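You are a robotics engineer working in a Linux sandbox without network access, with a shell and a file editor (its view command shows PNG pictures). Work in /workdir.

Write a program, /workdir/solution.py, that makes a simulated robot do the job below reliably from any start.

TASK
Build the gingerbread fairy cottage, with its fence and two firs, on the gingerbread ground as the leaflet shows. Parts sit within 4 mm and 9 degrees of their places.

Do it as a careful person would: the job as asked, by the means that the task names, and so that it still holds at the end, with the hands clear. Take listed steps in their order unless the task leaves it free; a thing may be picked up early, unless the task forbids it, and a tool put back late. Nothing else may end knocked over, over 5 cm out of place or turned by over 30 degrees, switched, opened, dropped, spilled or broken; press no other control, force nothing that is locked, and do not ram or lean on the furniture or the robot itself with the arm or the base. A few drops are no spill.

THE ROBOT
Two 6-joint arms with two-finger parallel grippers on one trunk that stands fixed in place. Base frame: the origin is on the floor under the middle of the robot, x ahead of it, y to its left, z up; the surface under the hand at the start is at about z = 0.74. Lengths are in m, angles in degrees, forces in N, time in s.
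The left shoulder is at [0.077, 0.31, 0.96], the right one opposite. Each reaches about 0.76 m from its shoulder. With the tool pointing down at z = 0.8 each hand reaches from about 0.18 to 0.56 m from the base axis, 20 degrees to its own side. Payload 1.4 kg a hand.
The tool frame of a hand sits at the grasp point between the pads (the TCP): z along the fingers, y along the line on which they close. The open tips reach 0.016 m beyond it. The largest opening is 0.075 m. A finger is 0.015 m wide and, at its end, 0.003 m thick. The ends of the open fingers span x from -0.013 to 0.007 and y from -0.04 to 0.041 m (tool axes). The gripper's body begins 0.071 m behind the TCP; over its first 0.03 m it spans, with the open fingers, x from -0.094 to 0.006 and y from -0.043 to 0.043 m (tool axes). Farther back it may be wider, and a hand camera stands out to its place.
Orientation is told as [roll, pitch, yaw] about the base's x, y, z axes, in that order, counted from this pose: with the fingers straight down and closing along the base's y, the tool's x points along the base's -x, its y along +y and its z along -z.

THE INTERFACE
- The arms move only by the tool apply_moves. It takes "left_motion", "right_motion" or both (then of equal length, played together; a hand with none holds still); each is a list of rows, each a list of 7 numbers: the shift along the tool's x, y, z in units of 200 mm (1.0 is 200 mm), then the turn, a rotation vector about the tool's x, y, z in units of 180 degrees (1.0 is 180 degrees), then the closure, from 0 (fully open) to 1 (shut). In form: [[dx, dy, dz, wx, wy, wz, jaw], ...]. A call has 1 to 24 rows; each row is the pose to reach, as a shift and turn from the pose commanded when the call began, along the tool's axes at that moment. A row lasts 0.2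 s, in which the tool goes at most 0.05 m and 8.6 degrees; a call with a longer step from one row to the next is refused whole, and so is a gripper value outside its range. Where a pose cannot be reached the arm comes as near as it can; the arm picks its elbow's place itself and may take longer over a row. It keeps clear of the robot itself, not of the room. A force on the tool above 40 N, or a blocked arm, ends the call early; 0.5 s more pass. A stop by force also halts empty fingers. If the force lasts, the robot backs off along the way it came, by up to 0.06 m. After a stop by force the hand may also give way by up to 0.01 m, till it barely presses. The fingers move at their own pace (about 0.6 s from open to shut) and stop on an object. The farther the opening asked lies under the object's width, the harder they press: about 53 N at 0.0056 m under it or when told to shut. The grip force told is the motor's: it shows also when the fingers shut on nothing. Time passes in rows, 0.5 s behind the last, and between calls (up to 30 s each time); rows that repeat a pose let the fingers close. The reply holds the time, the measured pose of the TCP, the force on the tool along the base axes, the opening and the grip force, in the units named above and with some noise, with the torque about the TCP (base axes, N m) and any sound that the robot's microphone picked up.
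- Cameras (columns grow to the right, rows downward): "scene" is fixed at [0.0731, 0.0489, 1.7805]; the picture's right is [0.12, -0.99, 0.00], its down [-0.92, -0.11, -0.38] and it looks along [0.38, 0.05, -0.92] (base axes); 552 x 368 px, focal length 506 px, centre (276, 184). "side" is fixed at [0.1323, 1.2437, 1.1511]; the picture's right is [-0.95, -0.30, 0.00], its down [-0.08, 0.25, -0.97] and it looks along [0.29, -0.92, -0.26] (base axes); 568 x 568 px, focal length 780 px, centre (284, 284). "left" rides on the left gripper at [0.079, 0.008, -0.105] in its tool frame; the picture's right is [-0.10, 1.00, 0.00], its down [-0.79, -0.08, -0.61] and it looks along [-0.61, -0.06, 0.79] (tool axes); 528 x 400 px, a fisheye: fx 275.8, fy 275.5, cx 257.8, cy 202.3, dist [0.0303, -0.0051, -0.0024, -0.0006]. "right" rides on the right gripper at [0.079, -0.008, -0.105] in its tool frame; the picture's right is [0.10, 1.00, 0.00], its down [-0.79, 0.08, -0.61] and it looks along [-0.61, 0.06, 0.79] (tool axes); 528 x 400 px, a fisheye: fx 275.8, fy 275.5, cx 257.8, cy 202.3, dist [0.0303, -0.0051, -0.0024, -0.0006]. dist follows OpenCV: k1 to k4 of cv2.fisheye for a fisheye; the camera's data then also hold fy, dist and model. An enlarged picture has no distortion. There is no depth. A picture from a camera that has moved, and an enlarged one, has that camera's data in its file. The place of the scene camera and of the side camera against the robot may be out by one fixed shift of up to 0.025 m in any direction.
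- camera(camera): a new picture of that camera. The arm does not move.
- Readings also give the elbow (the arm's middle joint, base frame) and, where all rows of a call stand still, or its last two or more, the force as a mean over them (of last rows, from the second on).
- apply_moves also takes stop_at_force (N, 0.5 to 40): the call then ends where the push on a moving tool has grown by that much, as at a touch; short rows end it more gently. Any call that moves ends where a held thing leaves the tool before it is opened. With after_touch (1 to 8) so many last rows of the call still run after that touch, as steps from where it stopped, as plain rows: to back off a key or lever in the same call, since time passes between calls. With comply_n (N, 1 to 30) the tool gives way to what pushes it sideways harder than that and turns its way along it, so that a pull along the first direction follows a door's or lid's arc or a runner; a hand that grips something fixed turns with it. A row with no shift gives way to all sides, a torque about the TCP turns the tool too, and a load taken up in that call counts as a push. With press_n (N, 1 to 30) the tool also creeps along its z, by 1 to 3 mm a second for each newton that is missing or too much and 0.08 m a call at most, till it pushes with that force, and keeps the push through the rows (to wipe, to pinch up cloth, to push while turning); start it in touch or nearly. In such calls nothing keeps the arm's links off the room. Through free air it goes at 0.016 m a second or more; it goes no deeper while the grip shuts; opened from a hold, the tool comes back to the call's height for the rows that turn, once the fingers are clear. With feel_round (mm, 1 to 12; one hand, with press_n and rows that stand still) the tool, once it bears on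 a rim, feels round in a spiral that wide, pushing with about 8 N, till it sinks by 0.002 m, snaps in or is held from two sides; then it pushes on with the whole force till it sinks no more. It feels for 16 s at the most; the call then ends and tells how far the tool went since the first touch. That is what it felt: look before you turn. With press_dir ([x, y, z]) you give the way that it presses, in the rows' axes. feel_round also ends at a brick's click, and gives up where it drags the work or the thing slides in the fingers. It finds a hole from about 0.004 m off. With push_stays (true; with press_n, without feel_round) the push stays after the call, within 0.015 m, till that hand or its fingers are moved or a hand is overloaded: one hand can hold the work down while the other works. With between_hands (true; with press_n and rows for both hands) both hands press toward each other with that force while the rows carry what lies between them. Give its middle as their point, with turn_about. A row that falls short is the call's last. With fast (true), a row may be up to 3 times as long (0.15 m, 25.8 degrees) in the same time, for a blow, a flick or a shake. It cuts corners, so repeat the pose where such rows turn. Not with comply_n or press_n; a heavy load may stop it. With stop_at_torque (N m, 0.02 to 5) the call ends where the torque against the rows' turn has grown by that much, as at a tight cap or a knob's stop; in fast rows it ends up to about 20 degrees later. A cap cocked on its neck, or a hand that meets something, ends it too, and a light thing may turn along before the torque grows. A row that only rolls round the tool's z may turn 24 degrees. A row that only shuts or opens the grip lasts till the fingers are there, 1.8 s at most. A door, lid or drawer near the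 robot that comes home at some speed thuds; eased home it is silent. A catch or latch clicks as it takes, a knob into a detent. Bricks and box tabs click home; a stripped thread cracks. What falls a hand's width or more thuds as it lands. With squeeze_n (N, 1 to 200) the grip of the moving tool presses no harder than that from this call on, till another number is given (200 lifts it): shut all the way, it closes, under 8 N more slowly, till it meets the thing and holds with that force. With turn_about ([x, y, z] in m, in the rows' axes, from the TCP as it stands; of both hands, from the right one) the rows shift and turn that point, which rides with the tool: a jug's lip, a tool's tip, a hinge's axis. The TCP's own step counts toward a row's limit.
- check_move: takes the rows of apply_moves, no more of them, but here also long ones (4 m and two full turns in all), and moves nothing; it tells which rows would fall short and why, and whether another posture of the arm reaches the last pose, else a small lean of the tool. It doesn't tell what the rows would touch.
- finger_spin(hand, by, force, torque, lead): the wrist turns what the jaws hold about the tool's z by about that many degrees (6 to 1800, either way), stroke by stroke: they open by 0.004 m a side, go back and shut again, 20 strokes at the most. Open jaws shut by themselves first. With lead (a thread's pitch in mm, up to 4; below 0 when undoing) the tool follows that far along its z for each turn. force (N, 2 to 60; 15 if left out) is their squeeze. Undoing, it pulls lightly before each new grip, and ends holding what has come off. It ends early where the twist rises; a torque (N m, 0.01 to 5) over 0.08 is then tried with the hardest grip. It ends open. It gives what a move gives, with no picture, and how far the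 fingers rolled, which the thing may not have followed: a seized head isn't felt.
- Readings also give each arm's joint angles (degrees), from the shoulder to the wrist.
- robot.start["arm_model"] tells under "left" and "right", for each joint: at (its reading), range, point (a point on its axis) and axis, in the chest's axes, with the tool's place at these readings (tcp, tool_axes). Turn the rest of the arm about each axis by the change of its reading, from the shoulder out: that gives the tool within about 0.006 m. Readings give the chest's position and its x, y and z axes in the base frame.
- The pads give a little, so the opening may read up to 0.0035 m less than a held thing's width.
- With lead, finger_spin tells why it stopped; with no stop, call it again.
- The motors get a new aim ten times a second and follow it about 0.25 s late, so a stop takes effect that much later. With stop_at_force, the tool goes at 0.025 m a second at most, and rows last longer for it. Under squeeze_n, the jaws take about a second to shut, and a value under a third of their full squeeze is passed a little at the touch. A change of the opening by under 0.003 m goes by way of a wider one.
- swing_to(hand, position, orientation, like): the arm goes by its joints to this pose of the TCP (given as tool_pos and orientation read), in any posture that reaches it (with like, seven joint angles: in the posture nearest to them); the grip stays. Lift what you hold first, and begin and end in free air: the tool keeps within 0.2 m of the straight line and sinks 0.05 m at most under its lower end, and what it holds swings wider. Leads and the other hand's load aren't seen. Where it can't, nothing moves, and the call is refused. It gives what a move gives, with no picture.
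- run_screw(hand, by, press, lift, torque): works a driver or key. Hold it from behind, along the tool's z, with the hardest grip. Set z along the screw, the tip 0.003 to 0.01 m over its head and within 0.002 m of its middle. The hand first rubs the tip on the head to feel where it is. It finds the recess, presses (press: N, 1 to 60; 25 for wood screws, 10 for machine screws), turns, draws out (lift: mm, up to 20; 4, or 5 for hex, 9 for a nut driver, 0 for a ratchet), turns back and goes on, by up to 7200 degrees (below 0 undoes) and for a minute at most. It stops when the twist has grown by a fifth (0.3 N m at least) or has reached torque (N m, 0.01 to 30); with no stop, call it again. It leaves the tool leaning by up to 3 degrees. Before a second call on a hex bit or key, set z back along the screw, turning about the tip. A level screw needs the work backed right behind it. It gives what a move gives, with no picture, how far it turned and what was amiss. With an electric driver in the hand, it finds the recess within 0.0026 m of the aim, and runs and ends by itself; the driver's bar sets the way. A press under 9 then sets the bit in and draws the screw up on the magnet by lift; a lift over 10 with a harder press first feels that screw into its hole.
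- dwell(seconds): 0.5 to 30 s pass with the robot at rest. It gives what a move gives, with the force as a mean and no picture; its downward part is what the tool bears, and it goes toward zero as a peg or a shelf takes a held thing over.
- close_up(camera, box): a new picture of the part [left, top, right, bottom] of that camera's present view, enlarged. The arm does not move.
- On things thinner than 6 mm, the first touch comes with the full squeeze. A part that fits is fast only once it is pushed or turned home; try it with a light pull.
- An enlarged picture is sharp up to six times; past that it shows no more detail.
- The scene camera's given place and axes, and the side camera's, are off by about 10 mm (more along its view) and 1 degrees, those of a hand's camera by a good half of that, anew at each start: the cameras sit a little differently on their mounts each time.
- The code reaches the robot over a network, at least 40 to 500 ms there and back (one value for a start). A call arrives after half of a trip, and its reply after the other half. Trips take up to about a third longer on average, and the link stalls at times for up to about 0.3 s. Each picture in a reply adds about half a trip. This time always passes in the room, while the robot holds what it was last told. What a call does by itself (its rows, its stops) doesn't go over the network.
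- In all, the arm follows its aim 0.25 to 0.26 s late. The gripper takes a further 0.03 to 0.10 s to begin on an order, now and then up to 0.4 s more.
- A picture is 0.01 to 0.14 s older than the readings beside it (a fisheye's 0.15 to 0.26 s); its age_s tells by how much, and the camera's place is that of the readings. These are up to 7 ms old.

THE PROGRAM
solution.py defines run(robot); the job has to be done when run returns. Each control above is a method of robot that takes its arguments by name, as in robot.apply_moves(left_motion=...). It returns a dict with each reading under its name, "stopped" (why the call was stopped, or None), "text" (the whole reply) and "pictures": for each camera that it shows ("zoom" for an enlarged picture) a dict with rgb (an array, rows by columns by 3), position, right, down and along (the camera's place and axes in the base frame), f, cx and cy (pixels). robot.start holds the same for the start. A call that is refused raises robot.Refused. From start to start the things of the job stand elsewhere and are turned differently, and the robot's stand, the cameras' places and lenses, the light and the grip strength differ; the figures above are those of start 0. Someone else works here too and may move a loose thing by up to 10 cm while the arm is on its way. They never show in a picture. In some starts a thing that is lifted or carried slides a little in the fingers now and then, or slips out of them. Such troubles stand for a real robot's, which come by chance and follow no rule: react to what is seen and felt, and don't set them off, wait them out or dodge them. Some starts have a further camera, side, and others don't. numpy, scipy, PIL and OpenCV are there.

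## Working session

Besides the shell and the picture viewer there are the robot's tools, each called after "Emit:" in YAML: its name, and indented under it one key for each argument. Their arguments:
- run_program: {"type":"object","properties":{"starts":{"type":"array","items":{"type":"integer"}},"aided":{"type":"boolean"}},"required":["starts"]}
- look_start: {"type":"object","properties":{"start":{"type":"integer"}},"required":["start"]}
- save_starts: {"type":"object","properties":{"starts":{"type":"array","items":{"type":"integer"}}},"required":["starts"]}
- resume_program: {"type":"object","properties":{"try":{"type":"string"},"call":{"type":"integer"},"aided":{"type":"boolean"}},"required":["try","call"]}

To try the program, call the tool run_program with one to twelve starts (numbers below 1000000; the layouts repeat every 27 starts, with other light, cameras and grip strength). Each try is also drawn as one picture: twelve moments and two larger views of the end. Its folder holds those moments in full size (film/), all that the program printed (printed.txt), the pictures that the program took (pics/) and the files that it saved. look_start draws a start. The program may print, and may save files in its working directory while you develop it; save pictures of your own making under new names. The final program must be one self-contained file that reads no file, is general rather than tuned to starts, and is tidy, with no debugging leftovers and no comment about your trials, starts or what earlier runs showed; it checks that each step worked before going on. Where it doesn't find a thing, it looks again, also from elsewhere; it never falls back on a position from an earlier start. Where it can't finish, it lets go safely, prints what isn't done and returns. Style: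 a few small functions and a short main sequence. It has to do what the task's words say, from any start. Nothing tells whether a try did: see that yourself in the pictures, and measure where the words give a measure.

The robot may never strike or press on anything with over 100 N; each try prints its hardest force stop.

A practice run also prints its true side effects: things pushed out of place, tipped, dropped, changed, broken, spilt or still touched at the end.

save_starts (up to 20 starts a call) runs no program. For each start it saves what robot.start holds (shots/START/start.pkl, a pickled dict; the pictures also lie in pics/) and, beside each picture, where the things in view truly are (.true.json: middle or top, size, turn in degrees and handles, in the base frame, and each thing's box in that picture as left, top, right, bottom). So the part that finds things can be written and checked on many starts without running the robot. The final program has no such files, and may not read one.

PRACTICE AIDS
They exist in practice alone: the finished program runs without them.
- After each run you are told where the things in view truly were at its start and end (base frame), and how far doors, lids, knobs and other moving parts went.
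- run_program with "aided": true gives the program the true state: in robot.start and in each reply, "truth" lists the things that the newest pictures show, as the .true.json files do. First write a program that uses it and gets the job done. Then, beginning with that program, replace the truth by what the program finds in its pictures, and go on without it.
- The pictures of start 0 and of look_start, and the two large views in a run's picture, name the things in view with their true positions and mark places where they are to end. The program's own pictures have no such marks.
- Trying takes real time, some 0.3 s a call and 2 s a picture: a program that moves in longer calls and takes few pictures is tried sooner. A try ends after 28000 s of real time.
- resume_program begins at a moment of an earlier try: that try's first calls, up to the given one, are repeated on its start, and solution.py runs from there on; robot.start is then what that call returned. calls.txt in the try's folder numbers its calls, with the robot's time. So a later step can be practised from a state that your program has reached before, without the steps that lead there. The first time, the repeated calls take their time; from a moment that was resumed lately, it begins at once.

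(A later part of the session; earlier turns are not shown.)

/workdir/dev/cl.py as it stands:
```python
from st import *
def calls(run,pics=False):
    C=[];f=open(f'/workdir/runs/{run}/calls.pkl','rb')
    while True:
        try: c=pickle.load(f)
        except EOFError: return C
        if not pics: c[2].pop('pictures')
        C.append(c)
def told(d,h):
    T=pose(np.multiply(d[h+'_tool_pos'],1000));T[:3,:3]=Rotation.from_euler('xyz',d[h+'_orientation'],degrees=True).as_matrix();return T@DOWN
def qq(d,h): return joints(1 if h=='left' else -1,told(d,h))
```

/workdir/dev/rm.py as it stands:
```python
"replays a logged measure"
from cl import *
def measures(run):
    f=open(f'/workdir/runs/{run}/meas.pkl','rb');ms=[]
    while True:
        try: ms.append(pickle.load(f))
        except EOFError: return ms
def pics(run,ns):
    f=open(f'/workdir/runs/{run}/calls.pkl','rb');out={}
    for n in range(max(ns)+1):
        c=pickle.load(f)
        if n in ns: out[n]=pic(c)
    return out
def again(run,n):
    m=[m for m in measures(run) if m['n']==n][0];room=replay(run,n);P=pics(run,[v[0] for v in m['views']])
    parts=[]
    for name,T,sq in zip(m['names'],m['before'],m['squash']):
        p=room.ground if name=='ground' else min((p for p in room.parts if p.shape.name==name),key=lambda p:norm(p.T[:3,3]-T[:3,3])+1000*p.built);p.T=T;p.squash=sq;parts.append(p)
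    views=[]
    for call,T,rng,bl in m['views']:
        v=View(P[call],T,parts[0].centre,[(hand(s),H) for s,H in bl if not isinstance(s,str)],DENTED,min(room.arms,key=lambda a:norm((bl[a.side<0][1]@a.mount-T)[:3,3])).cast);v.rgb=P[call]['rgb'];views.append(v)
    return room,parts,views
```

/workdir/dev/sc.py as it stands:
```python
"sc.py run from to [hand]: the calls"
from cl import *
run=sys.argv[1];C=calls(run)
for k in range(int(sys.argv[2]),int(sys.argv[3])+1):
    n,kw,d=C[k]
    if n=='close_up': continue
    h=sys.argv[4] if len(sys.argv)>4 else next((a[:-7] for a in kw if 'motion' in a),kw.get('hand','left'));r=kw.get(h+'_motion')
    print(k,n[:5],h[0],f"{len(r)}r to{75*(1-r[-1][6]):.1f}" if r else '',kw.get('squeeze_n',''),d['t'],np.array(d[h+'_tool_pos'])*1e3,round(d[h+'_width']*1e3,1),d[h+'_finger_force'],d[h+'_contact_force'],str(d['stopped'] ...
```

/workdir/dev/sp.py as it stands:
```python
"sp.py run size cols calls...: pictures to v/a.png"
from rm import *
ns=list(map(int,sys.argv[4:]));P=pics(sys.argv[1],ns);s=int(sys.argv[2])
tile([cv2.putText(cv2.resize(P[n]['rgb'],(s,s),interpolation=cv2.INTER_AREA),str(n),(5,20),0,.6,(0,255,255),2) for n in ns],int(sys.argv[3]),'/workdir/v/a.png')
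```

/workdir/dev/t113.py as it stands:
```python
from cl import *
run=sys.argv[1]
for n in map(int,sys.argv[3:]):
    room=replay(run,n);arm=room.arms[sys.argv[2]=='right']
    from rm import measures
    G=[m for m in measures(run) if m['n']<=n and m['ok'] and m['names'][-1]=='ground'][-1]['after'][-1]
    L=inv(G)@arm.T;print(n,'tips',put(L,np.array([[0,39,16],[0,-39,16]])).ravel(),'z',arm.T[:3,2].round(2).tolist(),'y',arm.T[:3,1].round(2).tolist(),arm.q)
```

View /workdir/v/a.png

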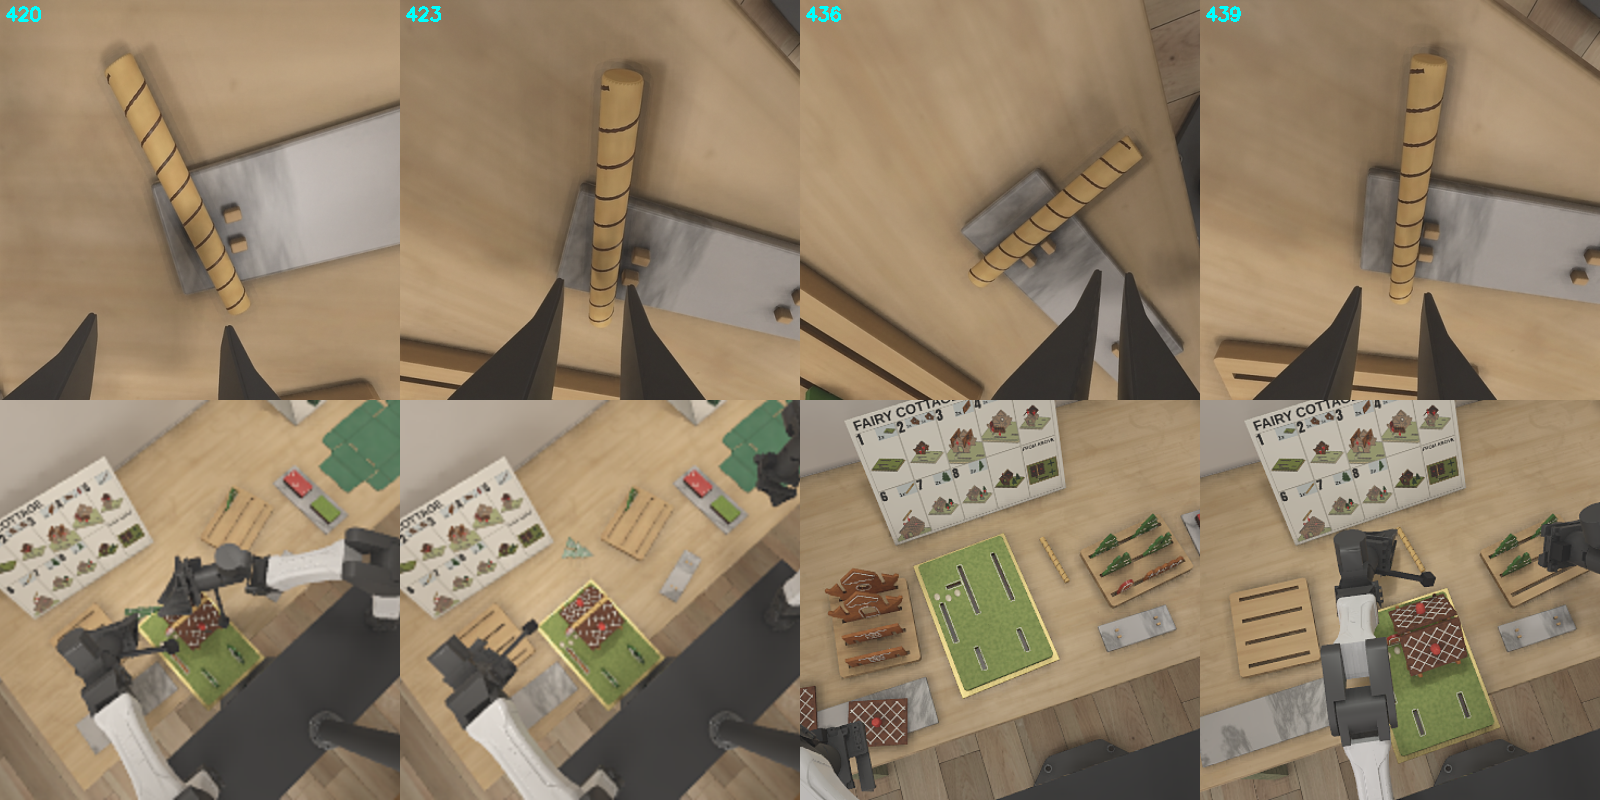

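```bash
cd /workdir; ./lk 052_start137 95 117 " tow |stroke" 100 | tail -7;  ./lk 052_start137 390 436 " tow |stroke|RETRY" 100; ./lk 052_start100 0 900 "pull|towed|RETRY|STATE built" 100; cd dev;  python3 sc.py 052_start137 114 115 left | cut -c1-100; python3 t113.py 052_start137 left 112 400 408 424 433; python3 sp.py 052_start74 400 4 429 432 442 444
```

```text
 107 210 tow [472.7 112.2 776.8] F [7.0, 3.3, 4.7] [1.9 2.6 1.9 7.4 -5.2 2.2]
 108 211 tow [465.4 108.1 776.6] F [8.5, 2.1, 6.1] [1.7 2.9 1.8 8 -5.7 2.]
 109 212 tow [456.4 103.5 776.3] F [7.6, 3.2, 7.5] [1.6 3 2.1 7.9 -5.8 1.9]
 110 213 tow [446.7 99.2 776.4] F [3.7, 3.6, 6.6] [1.7 3.1 2.2 8.1 -5.8 2.]
 111 214 tow [439.3 95.2 776.3] F [9.4, 3.1, 8.7] [1.8 3.2 2.3 8.6 -6 2.2]
 112 215 tow [429.6 91 776.1] F [9.6, 2.4, 8.7] [1.8 3.5 2.3 8.6 -6.1 2.1]
 117 222 tow TROUBLE the left arm was stopped: stopped in row 1 (left hand): the force on the tool c
 396 744 stroke passed 0.6 sq 75.1/0 tool [-0.5 -0.6 0.6 0 0 -0.] F [-7.0, 1.1, 2.7]
 397 745 tow [616 150.8 775.3] F [11.0, 0.2, -3.1] [0.2 -0.4 1.2 1.4 0.1 -0.2]
 398 746 tow [613.1 151.4 776.3] F [-1.5, 0.9, 0.1] [0.3 0.3 0.7 2.5 -0.4 -0.2]
 399 747 tow [611.5 151.4 776.6] F [5.7, 0.7, 0.5] [0.4 0.6 0.9 3.5 -0.7 -0.6]
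 400 748 tow [610.2 151.1 776.5] F [7.7, 1.2, 1.9] [0.5 0.8 1.4 4.3 -0.8 -0.6]
 401 749 tow [609.2 151.1 776.5] F [7.1, 0.4, 2.8] [0.6 1.2 1.3 5.6 -1.1 -0.7]
 402 750 tow [608.3 151.3 777.] F [7.7, 0.4, 3.7] [0.7 1.8 1 7.1 -1.3 -0.9]
 403 751 tow [607.4 151.7 776.9] F [5.5, 1.1, 5.4] [1 2 1.5 7.7 -1.3 -1.1]
 404 752 tow [605.9 151.6 777.] F [1.7, 1.5, 4.3] [1.1 2.3 1.8 8.5 -1.4 -1.1]
 405 753 tow [604.9 152 777.5] F [7.5, 3.1, 7.7] [1.3 2.8 1.7 9.7 -1.5 -1.4]
 406 754 tow [603.1 152.3 777.1] F [4.0, 3.5, 6.6] [1.6 3 2.3 10 -1.4 -1.5]
 407 755 tow [602.4 151.9 777.7] F [11.9, 4.1, 6.5] [1.8 3 3.3 10.4 -1.4 -1.4]
 412 762 tow TROUBLE the left arm was stopped: stopped in row 1 (left hand): the arm was blocked (ha
 412 762 RETRY the left arm was stopped: stopped in row 1 (left hand): the arm was blocked (hand on 
 421 787 stroke passed -0.3 sq 75.1/0 tool [-0.4 -0.6 -0.3 0.1 -0.1 -0.1] F [-2.0, -0.1, 0.6]
 422 788 tow [607.2 171.8 775.5] F [4.8, 0.0, 1.0] [0.2 0.1 0.2 2.2 0 -0.]
 423 789 tow [604.4 171.7 777.1] F [1.0, 0.6, 2.1] [0.2 0.7 0 3.1 -0.5 -0.4]
 424 790 tow [603.1 171.6 777.3] F [5.1, 0.9, 2.6] [0.3 0.9 0.4 4 -0.6 -0.5]
 425 791 tow [601.4 171.9 776.6] F [3.9, 0.7, 3.6] [0.4 1.4 0.1 5.3 -0.8 -0.8]
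 426 792 tow [600.6 171.8 776.5] F [-2.6, 0.6, 2.3] [0.5 1.4 1 5.9 -0.8 -0.8]
 427 793 tow [599.6 172.2 776.4] F [-1.9, 2.1, 3.0] [0.8 1.4 1.8 6.3 -0.7 -0.8]
 428 794 tow [599.2 172.8 777.1] F [7.5, 1.8, 5.4] [1 1.6 2.1 7.3 -0.7 -1.]
 429 795 tow [597.9 173.2 776.9] F [5.4, 1.0, 6.4] [1.2 2 2.4 8 -0.7 -1.3]
 430 796 tow [595.1 173.5 777.9] F [7.1, 2.9, 4.7] [1.5 2.5 2.5 8.6 -0.8 -1.3]
 431 797 tow [593.3 174 778.2] F [7.8, 2.5, 6.6] [1.7 3 2.4 9.8 -1 -1.2]
 432 798 tow [591.5 174.7 777.9] F [2.8, 3.4, 7.1] [2 3.3 2.8 10.3 -1.2 -1.3]
 433 799 tow [585.7 173.7 777.5] F [3.3, 4.9, 9.2] [2.2 3.8 2.8 10.2 -1 -1.5]
 434 800 tow [583.6 173.5 778.6] F [8.0, 5.4, 10.0] [2.3 4.1 3 11.4 -1.1 -1.5]
 436 803 tow TROUBLE the ground does not come along
 436 803 RETRY the ground does not come along; trying again
 82 160 pull [-154.3 40 0.] [523.1 86.4] -178
 116 237 towed ground [-162 42 0.] [355.2 132.4 753.3] [array([0.1, 0.7, 0.1, -0.3, -0.2, 0.3]), arr
 118 240 pull [0 0 0.] [362.1 121.4] 177
 147 316 STATE built doorway gable
 176 372 STATE built window gable
 231 474 STATE built wall
 320 636 STATE built fence
 376 748 RETRY the door cannot be made out over its place; trying again
 404 796 STATE built door
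 444 865 STATE built roof
 509 981 STATE built ridge roll
 539 1039 STATE built forked fir half
 567 1090 pull [107.5 -40 0.] [361.3 119.5] 177
 581 1122 RETRY the left arm was stopped: stopped in row 1 (left hand): the force on the tool change
 584 1129 pull [107.8 -60 0.] [361 121.] 177
 597 1157 RETRY the left arm was stopped: stopped in row 1 (left hand): the force on the tool change
 599 1160 pull [106.6 -40 0.] [362.2 122.5] 177
 611 1184 RETRY the left arm was stopped: stopped in row 1 (left hand): the force on the tool change
 613 1188 pull [106.6 -60 0.] [362.3 120.5] 178
 626 1218 RETRY the left arm was stopped: stopped in row 1 (left hand): the force on the tool change
 628 1220 pull [107.3 -60 0.] [361.5 122.9] 178
 655 1260 towed ground [114.3 -63.9 0.] [477.8 58.3 753.] [array([0.3, 0.3, 0.2, -0.3, 0.1, 0.2]), a
 659 1270 pull [0 0 0.] [469.6 80.7] 171
 698 1356 STATE built pointed fir half
 746 1444 RETRY another part rests on the door; trying again
114 dwell l   218.9 [428.9  80.3 783.4] 75.3 0.0 [-0.5, 1.2, 1.2]  
115 swing l   219.7 [429.1  81.2 783.1] 75.3 0.0 [-1.2, -0.4, -0.2]  
112 tips [107.3  41.   -7.  110.9 117.9   5.6] z [0.27, -0.15, -0.95] y [-0.02, 0.99, -0.16] [ 26.8  37.9 102.4  20.8  88.3  31.9]
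400 tips [-150.7  -18.9   -6.2 -227.7  -22.     6.2] z [0.18, -0.24, -0.95] y [-0.98, -0.12, -0.16] [  7.7  65.3  55.5  45.6  77.  107. ]
408 tips [-150.6  -21.    -1.1 -227.2  -25.4   12.8] z [0.21, -0.24, -0.95] y [-0.97, -0.13, -0.18] [  7.5  62.7  59.7  42.7  77.1 107.7]
424 tips [-152.1  -38.8   -5.2 -229.   -42.2    7.8] z [0.19, -0.24, -0.95] y [-0.98, -0.13, -0.17] [  5.6  61.8  62.4  42.   77.  105.6]
433 tips [-134.3  -42.2   -3.8 -211.5  -45.7    6.6] z [0.16, -0.24, -0.96] y [-0.98, -0.13, -0.13] [  5.4  58.9  67.7  41.4  76.5 105.6]Traceback (most recent call last):
  File "/workdir/dev/sp.py", line 3, in <module>
    ns=list(map(int,sys.argv[4:]));P=pics(sys.argv[1],ns);s=int(sys.argv[2])
                                     ~~~~^^^^^^^^^^^^^^^^
  File "/workdir/dev/rm.py", line 12, in pics
    if n in ns: out[n]=pic(c)
                       ~~~^^^
  File "/workdir/dev/dv.py", line 52, in pic
    p=dict(list(c[2]['pictures'].values())[0]);p['rgb']=cv2.imdecode(p['rgb'],1);return p
           ~~~~~~~~~~~~~~~~~~~~~~~~~~~~~~~^^^
IndexError: list index out of range
```

```bash
cd /workdir; ./lk 052_start100 567 655 " tow  *\[|stroke" 100; cd dev;  python3 sc.py 052_start100 577 579 left | cut -c1-100; python3 t113.py 052_start100 left 576 591 606 621 637; cd ..; grep -E "^ *4[2-5][0-9] .*measure" runs/052_start74/log.txt | cut -c1-90 | tail -6
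```

```text
 575 1113 stroke passed 1.5 sq 74.7/0 tool [-0.8 0.9 1.5 -0.2 -0.2 -0.1] F [-0.4, 0.5, 1.7]
 576 1114 tow [251.6 208.1 771.7] F [-4.8, 4.2, 8.4] [0.5 0.7 -0.4 -1.5 0 0.6]
 591 1148 stroke passed 1.3 sq 75.0/0 tool [0 1.5 1.3 -0.6 0.1 0.] F [0.2, 1.2, -0.9]
 592 1149 tow [251.7 205.9 772.4] F [-2.7, 3.0, 2.2] [0.5 0.6 -0.1 -1.6 0 0.8]
 606 1176 stroke passed 1.9 sq 75.0/0 tool [0.4 -0.4 1.9 0 -0.1 -0.2] F [-0.3, 0.8, 2.8]
 620 1206 stroke passed -3.0 sq 74.7/0 tool [0.7 -3.4 -3 0.2 0.7 -0.4] F [-2.6, 4.5, 12.6]
 621 1210 stroke passed 2.8 sq 74.7/0 tool [0.1 1.5 2.8 0.3 -0.3 0.3] F [-2.3, 0.7, 4.0]
 635 1237 stroke passed 1.2 sq 74.4/0 tool [-0.9 0.3 1.2 0 -0.2 -0.2] F [-0.5, -0.5, 1.1]
 636 1238 tow [252.3 204.9 770.4] F [-4.5, -0.4, 2.2] [0.3 0.3 -0.7 -0.4 -0.1 0.3]
 637 1239 tow [252.9 203.7 771.8] F [-2.4, 0.0, -2.2] [0.2 0.3 -0.6 -2.7 -0.2 0.4]
 638 1240 tow [253.1 202.4 771.8] F [-1.7, 0.9, 0.2] [-0.1 -0.3 -0.3 -4.4 -0.2 0.5]
 639 1242 tow [253.3 202.2 772.] F [-2.6, 1.4, 1.0] [-0.3 -0.5 -0.6 -5.4 -0.3 0.7]
 640 1242 tow [253.5 202.3 772.7] F [-1.9, 0.7, -2.1] [-0.5 -0.5 -0.9 -6.6 -0.3 0.8]
 641 1244 tow [253.7 202.2 772.7] F [-4.8, 1.5, -1.8] [-0.6 -0.6 -1.3 -7.6 -0.3 0.8]
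 642 1245 tow [254 202.3 773.] F [-3.6, 1.7, -2.0] [-0.6 -0.6 -1.6 -8.7 -0.2 1.]
 643 1246 tow [256.5 201.7 773.1] F [-7.2, 2.3, -0.3] [-0.3 -1 -1.8 -9 0.1 1.6]
 644 1247 tow [259.7 200.8 773.6] F [-8.0, 1.2, -2.7] [0 -0.8 -2.4 -9.2 0.3 2.3]
 645 1248 tow [280 196 779.1] F [-4.8, 2.4, 1.1] [0 -0.7 -1.6 -7.9 -0.3 2.]
 646 1249 tow [282 189.2 772.8] F [-7.2, 4.0, 1.2] [0 -0.2 -2.3 -9.6 -0.4 2.1]
 647 1250 tow [294.6 184.2 774.4] F [-5.8, 2.8, -3.4] [0 -0.7 -1.7 -9.1 -0.5 2.4]
 648 1252 tow [298.9 178.7 772.5] F [-7.0, 3.3, 1.5] [-0.3 -0.1 -2.5 -9.5 -0.8 2.2]
 649 1253 tow [319.7 171.3 774.7] F [-0.7, 2.2, -3.1] [-0.3 -1 -1.8 -7.3 -0.9 1.5]
 650 1254 tow [326.2 163.2 771.4] F [-6.8, 3.9, 3.0] [-0.2 -0.7 -2 -8.7 -0.6 2.]
 651 1255 tow [341.6 156.1 773.7] F [-6.2, 2.9, -1.5] [-0.1 -1 -1.3 -8.3 -0.4 1.8]
 652 1256 tow [345.1 152.5 771.8] F [-9.6, 5.1, 2.7] [-0.1 -0.2 -2.3 -9.3 -0.5 1.6]
 653 1258 tow [363.6 145.4 775.] F [-6.6, 2.5, 0.2] [0 -0.9 -1.2 -8.1 -0.4 1.6]
577 apply l 1r to75.0  1115.2 [254.1 208.1 779. ] 75.0 0.2 [0.1, 0.9, -0.5] stopped in row 1 (left h
578 dwell l   1118.0 [253.8 207.8 778.3] 75.1 1.0 [-0.7, 1.4, 3.9]  
579 swing l   1118.9 [253.8 207.8 778.5] 75.1 1.2 [-1.3, 1.7, 1.6]  
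576 tips [150.7 -75.7  -9.7  73.4 -78.8   0.3] z [0.12, -0.26, -0.96] y [-0.99, 0.01, -0.13] [  0.2   5.9 162.2   2.1  73.   91.1]
591 tips [156.1 -77.4  -9.7  78.9 -80.3   1.4] z [0.13, -0.27, -0.96] y [-0.99, 0.01, -0.14] [ -0.9   4.6 163.9   1.3  72.5  89.9]
606 tips [153.9 -76.8 -10.3  76.9 -80.2   1.5] z [0.14, -0.26, -0.95] y [-0.99, 0.01, -0.15] [ -0.7   4.8 164.1   0.3  72.7  90.5]
621 tips [155.5 -77.  -11.7  78.6 -79.9   0.6] z [0.15, -0.26, -0.96] y [-0.99, 0.01, -0.15] [ -0.6   4.6 164.7  -0.4  73.   90.3]
637 tips [150.  -77.3 -10.2  72.6 -77.3  -0.2] z [0.13, 0.0, -0.99] y [-0.99, 0.05, -0.13] [ 15.8   1.5 159.2   9.9  90.1 104.3]
 441    836 cpu  95 measure True [441] ground [0.73] moved [ 2.7 -1.2  0.1  0.1  0.  -0.5]
 443    840 cpu  95 measure True [443] ridge roll [0.67] moved [ 1.3  2.5 -0.9 -1.   1.1 -
 445    843 cpu  97 measure True [443, 445] ridge roll [0.74 0.72] moved [ -1.4   6.2  -3.
 454    862 cpu  97 measure True [454] ground [0.7] moved [ 0.1  0.6 -1.2  0.  -0.   0.1]
 456    868 cpu  97 measure True [456] ridge roll [0.78] moved [-0.7 -1.   0.8 -0.  -0.  -
 458    872 cpu  99 measure True [456, 458] ridge roll [0.78 0.66] moved [ 1.3  0.8 -0.6  
```

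```bash
cd /workdir; ./lk 052_start26 626 702 "." 130 | head -30; ./lk 052_start26 940 964 "." 130; cd dev; python3 sp.py 052_start74 400 4 429 432 443 445;  cp ../v/a.png ../v/b.png; python3 sp.py 052_start26 400 4 698 701 948 951; python3 -c "
import cv2,numpy as np
cv2.imwrite('/workdir/v/a.png',np.vstack([cv2.imread('/workdir/v/b.png'),cv2.imread('/workdir/v/a.png')]))"
```

```text
 627 1131 measure True [626, 627] pointed fir half [0.52 0.25] moved [-0.5 0.8 0 0.9 0.1 -3.] ground [0.7 0.62] moved [-3.4 1.4 -0
 628 1133 start_in TROUBLE the right arm is at the end of its reach
 629 1134 carry_in TROUBLE the right arm is at the end of its reach
 629 1134 RETRY the right arm is at the end of its reach; trying again
 632 1143 measure True [632] ground [0.63] moved [1.6 1.4 -0.3 0.1 -0.2 0.]
 632 1143 plan pointed fir half right w38 tips [0.3 48.1 0.9] z [0.05 -1 0.02] cost 51.2; left w7 tips [7.6 5.5 0.] z [-0.87 -0.5 
 632 1143 plan pointed fir half right w38 tips [0.3 48.1 0.9] z [0.05 -1 0.02] cost 1.1;
 632 1143 plan pointed fir half 
 638 1160 let_go right 44
 638 1160 TRUE 
 640 1161 measure True [640] ground [0.67] moved [0.4 -0.7 -0.8 0 0 0.2]
 642 1166 measure False [642] pointed fir half [0.03] moved [0 0 0 0 0 0.]
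 644 1169 measure False [644, 642] pointed fir half [0 0.18] moved [0 0 0 0 0 0.]
 646 1171 measure False [646, 644, 642] pointed fir half [0.03 0.02 0.] moved [0 0 0 0 0 0.]
 670 1211 identify pointed fir half False left 1
 678 1223 pose pointed fir half [678] [553.7 28.1 742.6] 1.10 0.38
 680 1227 pose pointed fir half [678, 680] [555.8 22.6 743.2] 0.86 0.46
 682 1231 identify pointed fir half False left 1
 690 1242 pose pointed fir half [690] [558.1 27.3 740.8] 1.01 0.43
 692 1246 pose pointed fir half [690, 692] [557.3 22.7 739.6] 0.82 0.42
 696 1253 identify pointed fir half True left 0
 698 1257 measure True [698] pointed fir half [0.87] moved [2 1 2.4 -0.5 -0.4 0.5]
 698 1257 plan pointed fir half right w38 tips [0 54.9 0.5] z [0 -0.53 -0.85] cost 53.4; left w7 tips [-8.6 5.5 0.] z [0.87 -0.5 0
 698 1257 plan pointed fir half right w38 tips [0 54.9 0.5] z [0 -0.53 -0.85] cost 50.2; left w7 tips [-8.6 5.5 0.] z [0.87 -0.5 0
 698 1257 plan pointed fir half left w38 tips [0 49 0.] z [0 -1 -0.] cost 0.9;
 701 1266 measure False [698, 701] pointed fir half [0.86 0.] moved [0 0 0 0 0 0.]
 701 1266 approach TROUBLE the pointed fir half is no longer where it was
 701 1266 carry_in TROUBLE the pointed fir half is no longer where it was
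 701 1266 RETRY the pointed fir half is no longer where it was; trying again
 942 1677 identify pointed fir half False left 1
 942 1677 pose pointed fir half [936] [582 -55.1 751.] 0.96 0.34
 944 1681 pose pointed fir half [936, 944] [594.1 -55.8 742.1] 0.94 0.47
 946 1684 pose pointed fir half [944, 946] [595.8 -57.8 741.1] 1.13 0.58
 946 1684 identify pointed fir half True left 0
 948 1686 measure True [948] pointed fir half [0.85] moved [-1.7 0.7 0.7 -0.4 -0.2 0.1]
 948 1686 plan pointed fir half right w38 tips [0 55 1.3] z [0 -0.64 -0.77] cost 57.9; left w7 tips [-8.6 5.5 0.] z [0.87 -0.5 0.]
 948 1686 plan pointed fir half right w38 tips [0 54.9 0.5] z [0 -0.53 -0.85] cost 50.2; left w7 tips [-8.6 5.5 0.] z [0.87 -0.5 0
 948 1686 plan pointed fir half left w38 tips [0 49 0.] z [0 -1 -0.] cost 0.9;
 951 1694 measure True [948, 951] pointed fir half [0.84 0.72] moved [1.8 -0.7 -0.5 -0.2 -0.1 0.2]
 954 1700 stroke passed -1.1 sq 50.7/0 tool [-0.6 -5.9 -2.4 0.6 0.4 -0.3] F [-3.1, -1.5, 3.1]
 955 1703 stroke passed -0.8 sq 50.7/0 tool [-0.4 -5.3 -1.8 0.2 0.1 -0.1] F [-4.0, -3.7, 4.2]
 956 1706 stroke passed 0.1 sq 50.5/0 tool [-1.2 -4.2 -1.2 0.5 -0.2 -0.] F [-3.8, -2.7, 4.9]
 957 1709 stroke passed 0.4 sq 50.5/0 tool [-1.3 -2.5 -1 0.3 -0.2 0.1] F [-2.9, -4.3, 4.7]
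 963 1721 clasp 38 -> 44.0 0.1
```

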